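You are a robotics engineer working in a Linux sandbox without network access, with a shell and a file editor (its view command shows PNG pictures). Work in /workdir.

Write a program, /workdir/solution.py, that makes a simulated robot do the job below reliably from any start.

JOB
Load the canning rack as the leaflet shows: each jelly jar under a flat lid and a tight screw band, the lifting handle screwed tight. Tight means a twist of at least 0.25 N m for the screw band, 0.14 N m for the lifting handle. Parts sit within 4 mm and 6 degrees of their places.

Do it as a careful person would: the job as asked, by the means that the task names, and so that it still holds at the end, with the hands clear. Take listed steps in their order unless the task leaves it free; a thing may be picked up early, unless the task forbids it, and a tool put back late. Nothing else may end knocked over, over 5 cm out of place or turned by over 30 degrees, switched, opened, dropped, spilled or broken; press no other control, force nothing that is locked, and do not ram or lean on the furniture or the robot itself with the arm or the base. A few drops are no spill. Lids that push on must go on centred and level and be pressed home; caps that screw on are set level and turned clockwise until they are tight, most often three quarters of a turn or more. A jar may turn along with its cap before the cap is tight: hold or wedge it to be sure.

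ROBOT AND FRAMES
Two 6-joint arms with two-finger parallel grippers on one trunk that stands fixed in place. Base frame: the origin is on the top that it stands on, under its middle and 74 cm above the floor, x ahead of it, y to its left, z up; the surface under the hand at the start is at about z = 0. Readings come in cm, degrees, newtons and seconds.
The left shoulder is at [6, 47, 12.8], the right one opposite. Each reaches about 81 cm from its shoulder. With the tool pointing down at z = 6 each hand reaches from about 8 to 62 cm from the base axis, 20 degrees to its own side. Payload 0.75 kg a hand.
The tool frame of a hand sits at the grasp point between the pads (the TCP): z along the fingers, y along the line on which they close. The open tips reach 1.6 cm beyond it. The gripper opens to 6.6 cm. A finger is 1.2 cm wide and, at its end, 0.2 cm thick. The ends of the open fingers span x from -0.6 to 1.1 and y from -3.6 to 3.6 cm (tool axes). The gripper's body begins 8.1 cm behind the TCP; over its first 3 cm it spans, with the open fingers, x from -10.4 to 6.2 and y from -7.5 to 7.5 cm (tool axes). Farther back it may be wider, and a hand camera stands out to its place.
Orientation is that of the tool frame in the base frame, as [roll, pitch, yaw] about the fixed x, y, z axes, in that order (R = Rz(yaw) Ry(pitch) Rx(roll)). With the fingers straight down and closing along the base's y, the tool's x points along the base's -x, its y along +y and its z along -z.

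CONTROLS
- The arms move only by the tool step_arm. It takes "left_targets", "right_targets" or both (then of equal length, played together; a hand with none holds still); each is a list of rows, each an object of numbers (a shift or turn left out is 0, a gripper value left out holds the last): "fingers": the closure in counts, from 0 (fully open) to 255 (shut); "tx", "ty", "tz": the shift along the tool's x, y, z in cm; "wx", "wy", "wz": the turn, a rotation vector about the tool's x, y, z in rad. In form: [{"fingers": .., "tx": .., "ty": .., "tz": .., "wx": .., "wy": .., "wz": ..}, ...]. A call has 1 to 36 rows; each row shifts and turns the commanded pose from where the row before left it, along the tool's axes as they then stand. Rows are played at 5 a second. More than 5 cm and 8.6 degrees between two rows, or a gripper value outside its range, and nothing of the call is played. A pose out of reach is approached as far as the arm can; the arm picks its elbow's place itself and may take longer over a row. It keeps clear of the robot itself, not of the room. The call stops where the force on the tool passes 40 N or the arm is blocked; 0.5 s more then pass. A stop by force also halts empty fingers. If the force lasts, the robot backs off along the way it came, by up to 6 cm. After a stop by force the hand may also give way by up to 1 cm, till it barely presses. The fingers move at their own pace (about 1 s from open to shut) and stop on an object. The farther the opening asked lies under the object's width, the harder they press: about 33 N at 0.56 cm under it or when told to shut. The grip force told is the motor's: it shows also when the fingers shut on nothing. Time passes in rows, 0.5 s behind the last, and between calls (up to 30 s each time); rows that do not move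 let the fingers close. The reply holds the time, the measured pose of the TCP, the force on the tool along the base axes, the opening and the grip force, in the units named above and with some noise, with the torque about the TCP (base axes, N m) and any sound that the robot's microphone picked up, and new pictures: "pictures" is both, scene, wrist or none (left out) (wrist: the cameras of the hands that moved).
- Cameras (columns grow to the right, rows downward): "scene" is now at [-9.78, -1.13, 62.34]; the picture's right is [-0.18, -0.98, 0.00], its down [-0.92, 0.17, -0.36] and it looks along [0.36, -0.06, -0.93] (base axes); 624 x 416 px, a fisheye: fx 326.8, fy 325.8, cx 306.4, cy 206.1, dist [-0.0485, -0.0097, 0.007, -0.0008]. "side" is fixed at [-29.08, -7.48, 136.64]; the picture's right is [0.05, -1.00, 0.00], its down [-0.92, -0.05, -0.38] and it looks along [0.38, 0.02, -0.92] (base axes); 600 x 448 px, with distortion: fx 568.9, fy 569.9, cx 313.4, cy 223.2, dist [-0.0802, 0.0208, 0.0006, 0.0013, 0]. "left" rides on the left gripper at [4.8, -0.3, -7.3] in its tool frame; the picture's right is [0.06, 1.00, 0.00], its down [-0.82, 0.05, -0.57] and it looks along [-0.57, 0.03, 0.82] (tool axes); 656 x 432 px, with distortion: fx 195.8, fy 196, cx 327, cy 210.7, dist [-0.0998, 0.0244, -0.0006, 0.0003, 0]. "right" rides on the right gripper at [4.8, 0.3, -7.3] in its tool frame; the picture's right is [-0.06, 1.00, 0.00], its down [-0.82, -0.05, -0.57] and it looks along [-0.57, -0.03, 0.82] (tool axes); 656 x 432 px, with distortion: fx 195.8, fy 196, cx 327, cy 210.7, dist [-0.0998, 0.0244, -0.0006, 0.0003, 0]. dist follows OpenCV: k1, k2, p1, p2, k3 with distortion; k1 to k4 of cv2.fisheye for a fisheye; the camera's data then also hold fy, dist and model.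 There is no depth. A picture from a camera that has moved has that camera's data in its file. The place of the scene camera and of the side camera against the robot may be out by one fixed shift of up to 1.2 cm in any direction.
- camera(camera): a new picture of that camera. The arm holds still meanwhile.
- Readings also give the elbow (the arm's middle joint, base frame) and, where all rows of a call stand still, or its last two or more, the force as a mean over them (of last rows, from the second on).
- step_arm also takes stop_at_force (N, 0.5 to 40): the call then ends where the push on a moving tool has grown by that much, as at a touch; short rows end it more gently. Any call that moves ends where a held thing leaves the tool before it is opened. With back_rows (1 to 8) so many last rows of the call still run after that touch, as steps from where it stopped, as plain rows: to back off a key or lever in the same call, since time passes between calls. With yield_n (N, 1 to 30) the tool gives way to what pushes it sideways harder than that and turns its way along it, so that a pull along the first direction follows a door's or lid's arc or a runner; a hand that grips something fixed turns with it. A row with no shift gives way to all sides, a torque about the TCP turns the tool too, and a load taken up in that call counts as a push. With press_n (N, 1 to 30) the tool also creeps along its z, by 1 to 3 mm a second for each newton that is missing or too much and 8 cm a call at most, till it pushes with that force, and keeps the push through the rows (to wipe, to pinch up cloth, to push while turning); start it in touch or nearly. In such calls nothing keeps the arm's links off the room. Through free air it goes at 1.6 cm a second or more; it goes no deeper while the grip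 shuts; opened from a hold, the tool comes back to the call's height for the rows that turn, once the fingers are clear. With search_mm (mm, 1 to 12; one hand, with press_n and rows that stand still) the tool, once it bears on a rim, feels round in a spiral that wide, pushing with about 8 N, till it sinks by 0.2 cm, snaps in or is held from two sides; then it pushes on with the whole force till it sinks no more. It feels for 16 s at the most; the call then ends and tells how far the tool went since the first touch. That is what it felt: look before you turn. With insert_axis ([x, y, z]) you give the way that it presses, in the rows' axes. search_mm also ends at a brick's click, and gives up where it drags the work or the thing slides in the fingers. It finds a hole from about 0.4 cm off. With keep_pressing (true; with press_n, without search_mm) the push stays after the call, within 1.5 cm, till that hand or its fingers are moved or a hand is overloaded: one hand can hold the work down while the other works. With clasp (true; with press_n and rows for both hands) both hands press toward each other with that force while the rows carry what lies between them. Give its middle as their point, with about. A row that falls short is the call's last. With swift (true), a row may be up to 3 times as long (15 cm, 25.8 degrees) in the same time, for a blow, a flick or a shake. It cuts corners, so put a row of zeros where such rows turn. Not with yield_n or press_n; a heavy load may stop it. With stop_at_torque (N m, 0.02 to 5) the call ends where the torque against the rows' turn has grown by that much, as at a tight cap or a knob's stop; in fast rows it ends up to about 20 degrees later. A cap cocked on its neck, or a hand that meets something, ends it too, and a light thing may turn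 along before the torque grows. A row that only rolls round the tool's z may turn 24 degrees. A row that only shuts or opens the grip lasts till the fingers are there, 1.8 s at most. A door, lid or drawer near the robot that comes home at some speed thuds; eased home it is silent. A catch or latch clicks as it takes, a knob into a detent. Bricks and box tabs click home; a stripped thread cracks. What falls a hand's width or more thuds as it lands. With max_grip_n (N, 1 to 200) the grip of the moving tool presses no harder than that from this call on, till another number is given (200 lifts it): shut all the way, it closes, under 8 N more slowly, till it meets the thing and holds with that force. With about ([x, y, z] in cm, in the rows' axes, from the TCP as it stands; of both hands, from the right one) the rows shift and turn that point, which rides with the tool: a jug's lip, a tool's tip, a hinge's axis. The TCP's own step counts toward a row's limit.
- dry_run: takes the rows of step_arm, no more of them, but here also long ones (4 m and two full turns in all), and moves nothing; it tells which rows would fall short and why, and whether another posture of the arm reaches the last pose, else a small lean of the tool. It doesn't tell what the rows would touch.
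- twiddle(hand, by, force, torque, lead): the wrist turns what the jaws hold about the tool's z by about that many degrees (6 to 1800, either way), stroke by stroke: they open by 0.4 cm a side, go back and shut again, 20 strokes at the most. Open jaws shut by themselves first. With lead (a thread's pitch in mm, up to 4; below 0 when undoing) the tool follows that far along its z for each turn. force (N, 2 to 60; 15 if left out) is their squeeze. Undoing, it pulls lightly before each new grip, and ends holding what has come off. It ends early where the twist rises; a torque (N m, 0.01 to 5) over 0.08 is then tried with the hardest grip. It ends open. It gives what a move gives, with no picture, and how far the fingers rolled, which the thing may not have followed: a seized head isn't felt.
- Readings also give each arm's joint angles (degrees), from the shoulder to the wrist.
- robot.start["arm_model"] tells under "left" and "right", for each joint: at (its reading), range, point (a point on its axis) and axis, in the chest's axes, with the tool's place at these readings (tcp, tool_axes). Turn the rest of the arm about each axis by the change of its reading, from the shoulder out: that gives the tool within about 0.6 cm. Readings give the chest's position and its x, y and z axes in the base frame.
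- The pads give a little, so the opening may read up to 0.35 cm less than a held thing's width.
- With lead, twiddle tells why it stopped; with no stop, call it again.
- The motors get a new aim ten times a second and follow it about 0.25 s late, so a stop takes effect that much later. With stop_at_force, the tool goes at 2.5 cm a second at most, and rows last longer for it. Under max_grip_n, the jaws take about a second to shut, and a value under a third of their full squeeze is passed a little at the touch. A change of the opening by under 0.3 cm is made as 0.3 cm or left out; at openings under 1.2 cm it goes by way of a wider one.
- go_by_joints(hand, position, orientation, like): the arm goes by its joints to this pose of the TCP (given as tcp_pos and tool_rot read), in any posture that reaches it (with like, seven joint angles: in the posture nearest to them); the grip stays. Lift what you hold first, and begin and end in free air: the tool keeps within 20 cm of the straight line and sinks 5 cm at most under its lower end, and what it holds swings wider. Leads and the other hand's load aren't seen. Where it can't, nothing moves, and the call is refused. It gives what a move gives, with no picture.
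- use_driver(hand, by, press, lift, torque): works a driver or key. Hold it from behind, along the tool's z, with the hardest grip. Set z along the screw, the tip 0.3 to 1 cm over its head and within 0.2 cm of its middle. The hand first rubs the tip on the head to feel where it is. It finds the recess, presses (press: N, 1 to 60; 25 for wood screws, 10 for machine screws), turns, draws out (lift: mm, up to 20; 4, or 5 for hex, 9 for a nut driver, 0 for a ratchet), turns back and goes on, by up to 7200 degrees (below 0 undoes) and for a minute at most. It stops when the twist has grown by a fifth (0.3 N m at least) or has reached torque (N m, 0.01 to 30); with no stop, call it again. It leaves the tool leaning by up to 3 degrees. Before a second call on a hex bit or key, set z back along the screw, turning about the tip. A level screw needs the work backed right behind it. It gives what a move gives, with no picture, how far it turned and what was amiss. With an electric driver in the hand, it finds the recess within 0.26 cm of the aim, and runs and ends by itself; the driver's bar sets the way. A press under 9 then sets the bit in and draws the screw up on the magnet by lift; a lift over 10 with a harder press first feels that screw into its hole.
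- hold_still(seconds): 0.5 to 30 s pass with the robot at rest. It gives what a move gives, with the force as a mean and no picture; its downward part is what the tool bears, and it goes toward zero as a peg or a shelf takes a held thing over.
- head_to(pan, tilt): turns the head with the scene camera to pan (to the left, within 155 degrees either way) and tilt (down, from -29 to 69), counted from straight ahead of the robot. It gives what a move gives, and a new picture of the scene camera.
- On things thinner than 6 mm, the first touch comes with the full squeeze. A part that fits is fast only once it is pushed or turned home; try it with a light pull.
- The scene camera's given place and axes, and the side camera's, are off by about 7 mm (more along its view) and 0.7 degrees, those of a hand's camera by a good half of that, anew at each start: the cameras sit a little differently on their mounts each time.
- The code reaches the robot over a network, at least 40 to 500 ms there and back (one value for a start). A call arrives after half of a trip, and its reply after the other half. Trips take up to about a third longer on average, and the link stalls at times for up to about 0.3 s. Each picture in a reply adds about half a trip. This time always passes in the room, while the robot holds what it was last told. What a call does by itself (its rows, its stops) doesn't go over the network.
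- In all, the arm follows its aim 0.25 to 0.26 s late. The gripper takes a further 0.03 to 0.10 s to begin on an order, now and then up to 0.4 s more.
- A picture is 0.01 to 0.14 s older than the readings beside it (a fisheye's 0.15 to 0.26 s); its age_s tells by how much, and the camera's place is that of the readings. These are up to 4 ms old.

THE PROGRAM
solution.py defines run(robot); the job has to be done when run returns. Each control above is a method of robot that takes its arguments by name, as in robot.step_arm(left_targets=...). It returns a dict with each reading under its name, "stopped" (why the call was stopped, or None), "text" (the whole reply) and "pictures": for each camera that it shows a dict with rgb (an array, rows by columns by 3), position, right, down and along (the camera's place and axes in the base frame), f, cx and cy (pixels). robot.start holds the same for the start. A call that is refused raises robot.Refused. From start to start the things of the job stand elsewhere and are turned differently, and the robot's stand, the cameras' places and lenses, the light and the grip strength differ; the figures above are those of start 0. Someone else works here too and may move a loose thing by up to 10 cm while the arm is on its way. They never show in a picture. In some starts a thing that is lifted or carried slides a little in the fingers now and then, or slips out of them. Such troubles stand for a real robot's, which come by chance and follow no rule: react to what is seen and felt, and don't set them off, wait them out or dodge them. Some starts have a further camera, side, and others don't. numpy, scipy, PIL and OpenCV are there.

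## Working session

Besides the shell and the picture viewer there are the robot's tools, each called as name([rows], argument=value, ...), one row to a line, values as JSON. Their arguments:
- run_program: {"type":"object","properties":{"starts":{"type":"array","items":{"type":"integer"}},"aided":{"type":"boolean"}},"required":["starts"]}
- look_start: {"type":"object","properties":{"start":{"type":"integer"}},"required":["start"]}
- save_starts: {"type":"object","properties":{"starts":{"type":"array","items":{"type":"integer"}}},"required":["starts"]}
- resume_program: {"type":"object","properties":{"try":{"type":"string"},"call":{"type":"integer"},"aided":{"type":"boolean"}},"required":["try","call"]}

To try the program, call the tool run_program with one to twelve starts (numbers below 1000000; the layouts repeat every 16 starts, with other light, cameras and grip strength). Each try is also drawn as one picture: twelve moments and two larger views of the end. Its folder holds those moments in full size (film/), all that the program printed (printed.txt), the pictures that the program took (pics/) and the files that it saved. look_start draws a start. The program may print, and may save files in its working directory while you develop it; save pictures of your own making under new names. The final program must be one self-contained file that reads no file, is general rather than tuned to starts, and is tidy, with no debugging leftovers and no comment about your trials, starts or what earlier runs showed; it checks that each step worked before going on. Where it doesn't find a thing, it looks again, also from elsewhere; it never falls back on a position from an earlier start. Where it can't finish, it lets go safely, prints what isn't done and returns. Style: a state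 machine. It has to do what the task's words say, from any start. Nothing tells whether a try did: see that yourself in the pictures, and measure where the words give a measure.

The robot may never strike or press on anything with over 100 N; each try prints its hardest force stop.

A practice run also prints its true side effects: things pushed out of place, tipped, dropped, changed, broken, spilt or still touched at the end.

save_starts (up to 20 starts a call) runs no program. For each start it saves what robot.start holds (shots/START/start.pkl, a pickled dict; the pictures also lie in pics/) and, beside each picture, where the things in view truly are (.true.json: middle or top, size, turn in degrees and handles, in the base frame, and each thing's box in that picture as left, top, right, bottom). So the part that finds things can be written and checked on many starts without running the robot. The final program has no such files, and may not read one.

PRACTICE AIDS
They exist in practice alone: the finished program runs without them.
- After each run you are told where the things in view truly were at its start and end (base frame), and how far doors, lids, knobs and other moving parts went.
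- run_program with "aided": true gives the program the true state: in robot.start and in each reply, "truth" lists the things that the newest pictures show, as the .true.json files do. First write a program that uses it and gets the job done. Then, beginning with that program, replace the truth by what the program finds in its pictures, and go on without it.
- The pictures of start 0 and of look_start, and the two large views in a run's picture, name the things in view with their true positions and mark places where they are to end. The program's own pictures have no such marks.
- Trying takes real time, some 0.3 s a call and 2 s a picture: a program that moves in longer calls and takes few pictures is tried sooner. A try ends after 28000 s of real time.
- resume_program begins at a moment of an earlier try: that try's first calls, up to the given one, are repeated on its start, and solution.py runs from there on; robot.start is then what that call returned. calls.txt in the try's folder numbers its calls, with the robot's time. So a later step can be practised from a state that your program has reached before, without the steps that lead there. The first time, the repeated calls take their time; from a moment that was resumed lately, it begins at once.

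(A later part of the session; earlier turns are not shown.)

run_program(starts=[202,205,212,213,214,215,216,217], aided=true)

```text
start 202: the program ran to its end; ended at 2196 s after 1297 calls; force stops 0; side effects: none; picture: runs/025_start202/film.png
truly, at the start (base frame, cm): canning rack middle [31.9, 11.1, 1.7], turned -91.0 degrees; homemade jelly jar middle [12.6, 1.5, 3.3], turned 72.0 degrees; flat lid middle [31.1, -6.7, 1.7], turned -73.0 degrees; homemade jelly jar middle [28.0, 31.0, 3.3], turned -89.0 degrees; flat lid middle [33.4, -14.4, 1.7], turned -73.0 degrees; homemade jelly jar middle [27.9, 46.2, 3.3], turned 48.0 degrees; flat lid middle [35.8, -22.0, 1.7], turned -73.0 degrees; homemade jelly jar middle [24.0, 59.3, 3.3], turned -161.0 degrees; flat lid middle [38.1, -29.7, 1.7], turned -73.0 degrees; screw band middle [4.7, -23.6, 0.7], turned 51.0 degrees; screw band middle [20.8, -9.0, 0.7], turned 155.0 degrees; screw band middle [14.0, -22.9, 0.7], turned -99.0 degrees; screw band middle [22.3, -31.0, 0.7], turned -177.0 degrees; lifting handle middle [13.9, 9.7, 1.5], turned -177.0 degrees; lid board middle [34.6, -18.2, 0.7], turned -73.0 degrees; leaflet middle [63.4, 10.6, 13.3], turned -70.0 degrees
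truly, at the end (base frame, cm): canning rack middle [31.9, 11.0, 1.7], turned -91.0 degrees; homemade jelly jar middle [27.3, 15.8, 4.0], turned -102.0 degrees; flat lid middle [36.5, 6.3, 7.3], turned 138.0 degrees; homemade jelly jar middle [36.5, 15.5, 4.0], turned -38.0 degrees; flat lid middle [27.4, 6.4, 7.3], turned 162.0 degrees; homemade jelly jar middle [27.4, 6.5, 4.0], turned -88.0 degrees; flat lid middle [27.3, 15.7, 7.3], turned 66.0 degrees; homemade jelly jar middle [36.5, 6.3, 4.0], turned -125.0 degrees; flat lid middle [36.5, 15.5, 7.3], turned 11.0 degrees; screw band middle [36.5, 15.5, 7.0], turned 75.0 degrees; screw band middle [36.5, 6.3, 7.0], turned 83.0 degrees; screw band middle [27.4, 6.5, 7.0], turned -39.0 degrees; screw band middle [27.3, 15.8, 7.0], turned -112.0 degrees; lifting handle middle [31.9, 11.0, 7.7], turned -123.0 degrees; lid board middle [34.6, -18.2, 0.7], turned -73.0 degrees
38       ! 38 stopped in row 6 (left hand): the held thing left the tool; the commanded pose is now the measured one {}
38 put_in_rack: the left hand was stopped: stopped in row 6 (left hand): the held thing left the tool; the commanded pose is now the measured one
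1297 The rack is loaded.
1297 END calls 1297 time 2196.4 troubles 1

start 205: the program ran to its end; ended at 1556 s after 946 calls; force stops 0; side effects: none; picture: runs/025_start205/film.png
truly, at the start (base frame, cm): canning rack middle [29.4, -5.5, 1.7], turned -83.0 degrees; homemade jelly jar middle [10.3, -5.4, 3.3], turned 93.0 degrees; flat lid middle [24.9, -21.7, 1.7], turned -87.0 degrees; homemade jelly jar middle [32.2, 37.5, 3.3], turned -166.0 degrees; flat lid middle [25.3, -29.7, 1.7], turned -87.0 degrees; homemade jelly jar middle [37.1, 14.0, 3.3], turned 46.0 degrees; flat lid middle [25.7, -37.7, 1.7], turned -87.0 degrees; homemade jelly jar middle [10.4, 21.8, 3.3], turned -104.0 degrees; flat lid middle [26.0, -45.7, 1.7], turned -87.0 degrees; screw band middle [37.4, -38.3, 0.7], turned -13.0 degrees; screw band middle [2.7, -30.5, 0.7], turned 86.0 degrees; screw band middle [39.1, -23.6, 0.7], turned 159.0 degrees; screw band middle [7.3, -20.7, 0.7], turned -71.0 degrees; lifting handle middle [34.8, 25.5, 1.5], turned 123.0 degrees; lid board middle [25.5, -33.7, 0.7], turned -87.0 degrees; leaflet middle [62.5, -14.7, 13.3], turned -82.0 degrees
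truly, at the end (base frame, cm): canning rack middle [29.4, -5.6, 1.7], turned -83.0 degrees; homemade jelly jar middle [25.4, -10.6, 4.0], turned 149.0 degrees; flat lid middle [25.5, -10.6, 7.3], turned 32.0 degrees; homemade jelly jar middle [34.5, -9.7, 4.0], turned 62.0 degrees; flat lid middle [33.4, -0.5, 7.3], turned -131.0 degrees; homemade jelly jar middle [24.2, -1.7, 4.0], turned 172.0 degrees; flat lid middle [24.2, -1.7, 7.3], turned -31.0 degrees; homemade jelly jar middle [33.3, -0.5, 4.0], turned -26.0 degrees; flat lid middle [34.5, -9.7, 7.3], turned -113.0 degrees; screw band middle [33.3, -0.5, 7.0], turned 39.0 degrees; screw band middle [34.5, -9.7, 7.0], turned 75.0 degrees; screw band middle [24.2, -1.7, 7.0], turned -156.0 degrees; screw band middle [25.4, -10.6, 7.0], turned -81.0 degrees; lifting handle middle [29.4, -5.6, 7.7], turned -147.0 degrees; lid board middle [25.5, -33.7, 0.7], turned -87.0 degrees
946 The rack is loaded.
946 END calls 946 time 1556.0 troubles 0

start 212: the program ran to its end; ended at 1853 s after 1191 calls; force stops 0; side effects: none; picture: runs/025_start212/film.png
truly, at the start (base frame, cm): canning rack middle [34.2, -10.3, 1.7], turned 90.0 degrees; homemade jelly jar middle [25.3, 15.4, 3.3], turned 119.0 degrees; flat lid middle [29.6, -25.5, 1.7], turned -88.0 degrees; homemade jelly jar middle [12.0, 14.6, 3.3], turned -106.0 degrees; flat lid middle [29.9, -33.5, 1.7], turned -88.0 degrees; homemade jelly jar middle [36.3, 8.2, 3.3], turned -175.0 degrees; flat lid middle [30.2, -41.4, 1.7], turned -88.0 degrees; homemade jelly jar middle [44.7, 18.9, 3.3], turned 107.0 degrees; flat lid middle [30.5, -49.4, 1.7], turned -88.0 degrees; screw band middle [21.1, -32.5, 0.7],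 turned -118.0 degrees; screw band middle [19.8, -42.2, 0.7], turned 122.0 degrees; screw band middle [16.0, -58.0, 0.7], turned -10.0 degrees; screw band middle [47.7, -50.7, 0.7], turned -126.0 degrees; lifting handle middle [17.9, 31.5, 1.5], turned -32.0 degrees; lid board middle [30.0, -37.5, 0.7], turned -88.0 degrees
truly, at the end (base frame, cm): canning rack middle [34.2, -10.2, 1.7], turned 89.0 degrees; homemade jelly jar middle [29.6, -14.6, 4.0], turned 179.0 degrees; flat lid middle [29.8, -5.5, 7.3], turned -14.0 degrees; homemade jelly jar middle [39.0, -5.6, 4.0], turned 69.0 degrees; flat lid middle [39.0, -5.7, 7.3], turned 127.0 degrees; homemade jelly jar middle [38.8, -14.7, 4.0], turned 32.0 degrees; flat lid middle [29.6, -14.6, 7.3], turned 58.0 degrees; homemade jelly jar middle [29.8, -5.5, 4.0], turned 134.0 degrees; flat lid middle [38.8, -14.7, 7.3], turned -104.0 degrees; screw band middle [29.8, -5.5, 7.0], turned -96.0 degrees; screw band middle [29.6, -14.6, 7.0], turned 166.0 degrees; screw band middle [38.8, -14.7, 7.0], turned 129.0 degrees; screw band middle [39.0, -5.6, 7.0], turned -62.0 degrees; lifting handle middle [34.2, -10.2, 7.7], turned 178.0 degrees; lid board middle [30.0, -37.5, 0.7], turned -88.0 degrees; leaflet middle [63.1, -17.2, 13.3], turned -96.0 degrees
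553       ! 553 None {'right hand out of reach, approached as far as the arm can': "row 4 (row 4: the arm would meet the robot's body; short by 1.4 cm and 0.0 degrees)"}
553 fetch: the right hand was stopped: out of reach
695       ! 695 None {'right hand out of reach, approached as far as the arm can': "row 6 (row 6: the arm would meet the robot's body; short by 1.4 cm and 0.0 degrees)"}
695 fetch: the right hand was stopped: out of reach
1191 The rack is loaded.
1191 END calls 1191 time 1852.5 troubles 2

start 213: the program ran to its end; ended at 1922 s after 1092 calls; force stops 0; side effects: none; picture: runs/025_start213/film.png
truly, at the start (base frame, cm): canning rack middle [26.2, 10.5, 1.7], turned 95.0 degrees; homemade jelly jar middle [-1.4, 22.3, 3.3], turned 111.0 degrees; flat lid middle [26.0, -7.1, 1.7], turned -90.0 degrees; homemade jelly jar middle [13.9, 29.5, 3.3], turned 13.0 degrees; flat lid middle [25.9, -15.1, 1.7], turned -90.0 degrees; homemade jelly jar middle [19.4, 46.4, 3.3], turned -68.0 degrees; flat lid middle [25.8, -23.1, 1.7], turned -90.0 degrees; homemade jelly jar middle [29.2, 30.1, 3.3], turned -105.0 degrees; flat lid middle [25.8, -31.1, 1.7], turned -90.0 degrees; screw band middle [7.6, -9.5, 0.7], turned 103.0 degrees; screw band middle [45.8, -14.7, 0.7], turned -177.0 degrees; screw band middle [7.7, -31.8, 0.7], turned -153.0 degrees; screw band middle [17.1, -34.4, 0.7], turned -86.0 degrees; lifting handle middle [26.6, 50.7, 1.5], turned 71.0 degrees; leaflet middle [53.3, 13.2, 13.3], turned -81.0 degrees; lid board middle [25.9, -19.1, 0.7], turned -90.0 degrees
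truly, at the end (base frame, cm): canning rack middle [26.2, 10.4, 1.7], turned 95.0 degrees; homemade jelly jar middle [30.3, 15.5, 4.0], turned -94.0 degrees; flat lid middle [31.1, 6.2, 7.3], turned 155.0 degrees; homemade jelly jar middle [21.1, 14.7, 4.0], turned 162.0 degrees; flat lid middle [21.1, 14.6, 7.3], turned -84.0 degrees; homemade jelly jar middle [31.2, 6.2, 4.0], turned -85.0 degrees; flat lid middle [22.0, 5.4, 7.3], turned 40.0 degrees; homemade jelly jar middle [22.0, 5.4, 4.0], turned 88.0 degrees; flat lid middle [30.3, 15.5, 7.3], turned -85.0 degrees; screw band middle [30.3, 15.5, 7.0], turned 126.0 degrees; screw band middle [22.0, 5.4, 7.0], turned 3.0 degrees; screw band middle [21.1, 14.7, 7.0], turned -136.0 degrees; screw band middle [31.2, 6.2, 7.0], turned -13.0 degrees; lifting handle middle [26.2, 10.4, 7.7], turned -170.0 degrees; lid board middle [25.9, -19.1, 0.7], turned -90.0 degrees; leaflet middle [53.3, 13.2, 13.3], turned -81.0 degrees
556       ! 556 None {'right hand out of reach, approached as far as the arm can': "row 6 (row 6: the arm would meet the robot's body; short by 1.4 cm and 0.0 degrees)"}
556 fetch: the right hand was stopped: out of reach
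582       ! 582 None {'right hand out of reach, approached as far as the arm can': "row 1 (row 1: the arm would meet the robot's body; short by 0.7 cm and 0.0 degrees)"}
582 fetch: the right hand was stopped: out of reach
1092 The rack is loaded.
1092 END calls 1092 time 1921.4 troubles 2

start 214: the program ran to its end; ended at 2007 s after 1062 calls; force stops 0; side effects: none; picture: runs/025_start214/film.png
truly, at the start (base frame, cm): canning rack middle [31.4, 8.5, 1.7], turned 90.0 degrees; homemade jelly jar middle [10.3, 9.3, 3.3], turned -176.0 degrees; flat lid middle [30.9, -8.7, 1.7], turned -93.0 degrees; homemade jelly jar middle [16.6, 34.5, 3.3], turned 76.0 degrees; flat lid middle [30.5, -16.7, 1.7], turned -93.0 degrees; homemade jelly jar middle [22.4, 49.3, 3.3], turned -176.0 degrees; flat lid middle [30.1, -24.7, 1.7], turned -93.0 degrees; homemade jelly jar middle [34.6, 38.2, 3.3], turned 22.0 degrees; flat lid middle [29.8, -32.7, 1.7], turned -93.0 degrees; screw band middle [46.4, -14.5, 0.7], turned -48.0 degrees; screw band middle [7.2, -16.6, 0.7], turned -3.0 degrees; screw band middle [10.5, -1.5, 0.7], turned -163.0 degrees; screw band middle [9.3, -28.9, 0.7], turned 116.0 degrees; lifting handle middle [21.4, 25.2, 1.5], turned -33.0 degrees; leaflet middle [56.7, 14.5, 13.3], turned -88.0 degrees; lid board middle [30.3, -20.7, 0.7], turned -93.0 degrees
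truly, at the end (base frame, cm): canning rack middle [31.4, 8.5, 1.7], turned 90.0 degrees; homemade jelly jar middle [35.8, 13.1, 4.0], turned -171.0 degrees; flat lid middle [36.1, 4.0, 7.3], turned 45.0 degrees; homemade jelly jar middle [26.7, 13.1, 4.0], turned -157.0 degrees; flat lid middle [26.7, 13.1, 7.3], turned 48.0 degrees; homemade jelly jar middle [26.9, 4.0, 4.0], turned -39.0 degrees; flat lid middle [26.9, 4.1, 7.3], turned 36.0 degrees; homemade jelly jar middle [36.1, 4.0, 4.0], turned 103.0 degrees; flat lid middle [35.8, 13.2, 7.3], turned 6.0 degrees; screw band middle [36.1, 4.0, 7.0], turned 170.0 degrees; screw band middle [26.7, 13.1, 7.0], turned 28.0 degrees; screw band middle [26.9, 4.0, 7.0], turned -110.0 degrees; screw band middle [35.8, 13.1, 7.0], turned 153.0 degrees; lifting handle middle [31.4, 8.5, 7.7], turned -170.0 degrees; lid board middle [30.3, -20.7, 0.7], turned -93.0 degrees; leaflet middle [56.7, 14.5, 13.3], turned -88.0 degrees
1062 The rack is loaded.
1062 END calls 1062 time 2006.9 troubles 0

start 215: the program ran to its end; ended at 1913 s after 1007 calls; force stops 0; side effects: none; picture: runs/025_start215/film.png
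truly, at the start (base frame, cm): canning rack middle [28.8, 0.0, 1.7], turned -90.0 degrees; homemade jelly jar middle [23.5, 18.5, 3.3], turned 86.0 degrees; flat lid middle [30.6, -19.2, 1.7], turned -89.0 degrees; homemade jelly jar middle [29.0, 42.2, 3.3], turned -153.0 degrees; flat lid middle [30.8, -27.2, 1.7], turned -89.0 degrees; homemade jelly jar middle [39.4, 18.2, 3.3], turned -94.0 degrees; flat lid middle [30.9, -35.2, 1.7], turned -89.0 degrees; homemade jelly jar middle [51.5, 23.6, 3.3], turned -120.0 degrees; flat lid middle [31.0, -43.2, 1.7], turned -89.0 degrees; screw band middle [21.3, -17.6, 0.7], turned -85.0 degrees; screw band middle [19.2, -25.8, 0.7], turned 82.0 degrees; screw band middle [6.0, -28.0, 0.7], turned 103.0 degrees; screw band middle [4.6, -11.8, 0.7], turned 123.0 degrees; lifting handle middle [30.5, 26.0, 1.5], turned 164.0 degrees; lid board middle [30.8, -31.2, 0.7], turned -89.0 degrees; leaflet middle [58.8, -10.9, 13.3], turned -80.0 degrees
truly, at the end (base frame, cm): canning rack middle [28.9, -0.1, 1.7], turned -90.0 degrees; homemade jelly jar middle [33.4, 4.5, 4.0], turned -157.0 degrees; flat lid middle [33.3, 4.5, 7.3], turned -77.0 degrees; homemade jelly jar middle [33.5, -4.6, 4.0], turned 42.0 degrees; flat lid middle [24.4, -4.7, 7.3], turned 44.0 degrees; homemade jelly jar middle [24.2, 4.5, 4.0], turned -32.0 degrees; flat lid middle [24.3, 4.5, 7.3], turned 61.0 degrees; homemade jelly jar middle [24.3, -4.6, 4.0], turned -15.0 degrees; flat lid middle [33.5, -4.6, 7.3], turned 159.0 degrees; screw band middle [24.2, 4.5, 7.0], turned -50.0 degrees; screw band middle [33.5, -4.6, 7.0], turned 97.0 degrees; screw band middle [33.4, 4.5, 7.0], turned 5.0 degrees; screw band middle [24.3, -4.6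, 7.0], turned -120.0 degrees; lifting handle middle [28.9, -0.1, 7.7], turned 165.0 degrees; lid board middle [30.8, -31.2, 0.7], turned -89.0 degrees
1007 The rack is loaded.
1007 END calls 1007 time 1913.0 troubles 0

start 216: the program ran to its end; ended at 1746 s after 1081 calls; force stops 0; side effects: none; picture: runs/025_start216/film.png
truly, at the start (base frame, cm): canning rack middle [28.8, 10.0, 1.7], turned -90.0 degrees; homemade jelly jar middle [40.0, 37.1, 3.3], turned 69.0 degrees; flat lid middle [28.3, -6.0, 1.7], turned -83.0 degrees; homemade jelly jar middle [29.9, 39.0, 3.3], turned 82.0 degrees; flat lid middle [29.4, -14.0, 1.7], turned -83.0 degrees; homemade jelly jar middle [30.2, 28.2, 3.3], turned -153.0 degrees; flat lid middle [30.4, -21.9, 1.7], turned -83.0 degrees; homemade jelly jar middle [20.0, 52.3, 3.3], turned -74.0 degrees; flat lid middle [31.4, -29.8, 1.7], turned -83.0 degrees; screw band middle [13.6, 20.5, 0.7], turned -161.0 degrees; screw band middle [42.5, -29.9, 0.7], turned 91.0 degrees; screw band middle [33.6, -39.8, 0.7], turned 156.0 degrees; screw band middle [14.0, -21.7, 0.7], turned -56.0 degrees; lifting handle middle [36.8, 50.3, 1.5], turned -109.0 degrees; lid board middle [29.9, -17.9, 0.7], turned -83.0 degrees; leaflet middle [56.5, 8.8, 13.3], turned -91.0 degrees
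truly, at the end (base frame, cm): canning rack middle [28.8, 10.2, 1.7], turned -90.0 degrees; homemade jelly jar middle [33.4, 5.7, 4.0], turned 8.0 degrees; flat lid middle [33.4, 5.7, 7.3], turned -65.0 degrees; homemade jelly jar middle [24.2, 14.9, 4.0], turned 108.0 degrees; flat lid middle [24.2, 14.9, 7.3], turned 62.0 degrees; homemade jelly jar middle [33.5, 14.8, 4.0], turned -109.0 degrees; flat lid middle [24.2, 5.7, 7.3], turned 45.0 degrees; homemade jelly jar middle [24.2, 5.6, 4.0], turned 74.0 degrees; flat lid middle [33.5, 14.8, 7.3], turned 18.0 degrees; screw band middle [33.5, 14.8, 7.0], turned -129.0 degrees; screw band middle [24.2, 5.6, 7.0], turned 145.0 degrees; screw band middle [24.2, 14.9, 7.0], turned -112.0 degrees; screw band middle [33.4, 5.7, 7.0], turned -24.0 degrees; lifting handle middle [28.8, 10.2, 7.7], turned 171.0 degrees; lid board middle [29.9, -17.9, 0.7], turned -83.0 degrees
139       ! 139 None {'left hand out of reach, approached as far as the arm can': "row 1 (row 1: the arm would meet the robot's body; short by 0.3 cm and 0.0 degrees)"}
139 fetch: the left hand was stopped: out of reach
1081 The rack is loaded.
1081 END calls 1081 time 1746.3 troubles 1

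start 217: the program ran to its end; ended at 1747 s after 1092 calls; force stops 0; side effects: none; picture: runs/025_start217/film.png
truly, at the start (base frame, cm): canning rack middle [27.4, 10.6, 1.7], turned -87.0 degrees; homemade jelly jar middle [35.8, 29.4, 3.3], turned -27.0 degrees; flat lid middle [35.8, -8.4, 1.7], turned -69.0 degrees; homemade jelly jar middle [23.9, 42.8, 3.3], turned 51.0 degrees; flat lid middle [38.6, -15.9, 1.7], turned -69.0 degrees; homemade jelly jar middle [19.9, 56.4, 3.3], turned 96.0 degrees; flat lid middle [41.5, -23.4, 1.7], turned -69.0 degrees; homemade jelly jar middle [19.0, 31.8, 3.3], turned 58.0 degrees; flat lid middle [44.3, -30.8, 1.7], turned -69.0 degrees; screw band middle [14.3, -7.3, 0.7], turned 55.0 degrees; screw band middle [22.9, -32.3, 0.7], turned -48.0 degrees; screw band middle [24.8, -18.3, 0.7], turned -78.0 degrees; screw band middle [11.8, -22.1, 0.7], turned 41.0 degrees; lifting handle middle [43.5, 41.6, 1.5], turned -130.0 degrees; lid board middle [40.0, -19.6, 0.7], turned -69.0 degrees; leaflet middle [62.6, 9.3, 13.3], turned -81.0 degrees
truly, at the end (base frame, cm): canning rack middle [27.3, 10.6, 1.7], turned -88.0 degrees; homemade jelly jar middle [22.9, 5.9, 4.0], turned 179.0 degrees; flat lid middle [32.0, 6.4, 7.3], turned 151.0 degrees; homemade jelly jar middle [22.5, 15.1, 4.0], turned 95.0 degrees; flat lid middle [22.5, 15.1, 7.3], turned -88.0 degrees; homemade jelly jar middle [32.1, 6.3, 4.0], turned 23.0 degrees; flat lid middle [23.0, 6.0, 7.3], turned 79.0 degrees; homemade jelly jar middle [31.7, 15.4, 4.0], turned 118.0 degrees; flat lid middle [31.7, 15.4, 7.3], turned -96.0 degrees; screw band middle [31.7, 15.4, 7.0], turned 101.0 degrees; screw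 band middle [22.5, 15.1, 7.0], turned 17.0 degrees; screw band middle [22.9, 5.9, 7.0], turned -49.0 degrees; screw band middle [32.1, 6.3, 7.0], turned 75.0 degrees; lifting handle middle [27.3, 10.6, 7.7], turned -131.0 degrees; lid board middle [40.0, -19.6, 0.7], turned -69.0 degrees
1092 The rack is loaded.
1092 END calls 1092 time 1747.0 troubles 0
```

```bash
cd /workdir; ls; cat build.sh; wc -l src/*.py
```

```text
__pycache__
build.sh
core.py
dev
mont.py
old
pics
runs
shots
solution.py
src
start0
tools_overview.py
#!/bin/bash
# ./build.sh            -> final solution.py ;  ./build.sh dev/x.py ... -> with dev harness appended
cd /workdir
cat src/*.py > core.py
if [ $# -gt 0 ]; then cat core.py dev/log.py "$@" > solution.py; else cp core.py solution.py; fi
python3 -m py_compile solution.py && wc -l solution.py
   290 src/a_geometry.py
   256 src/b_calib.py
   401 src/c_vision.py
   229 src/d_arm.py
   411 src/e_room.py
   645 src/f_job.py
  2232 total
```

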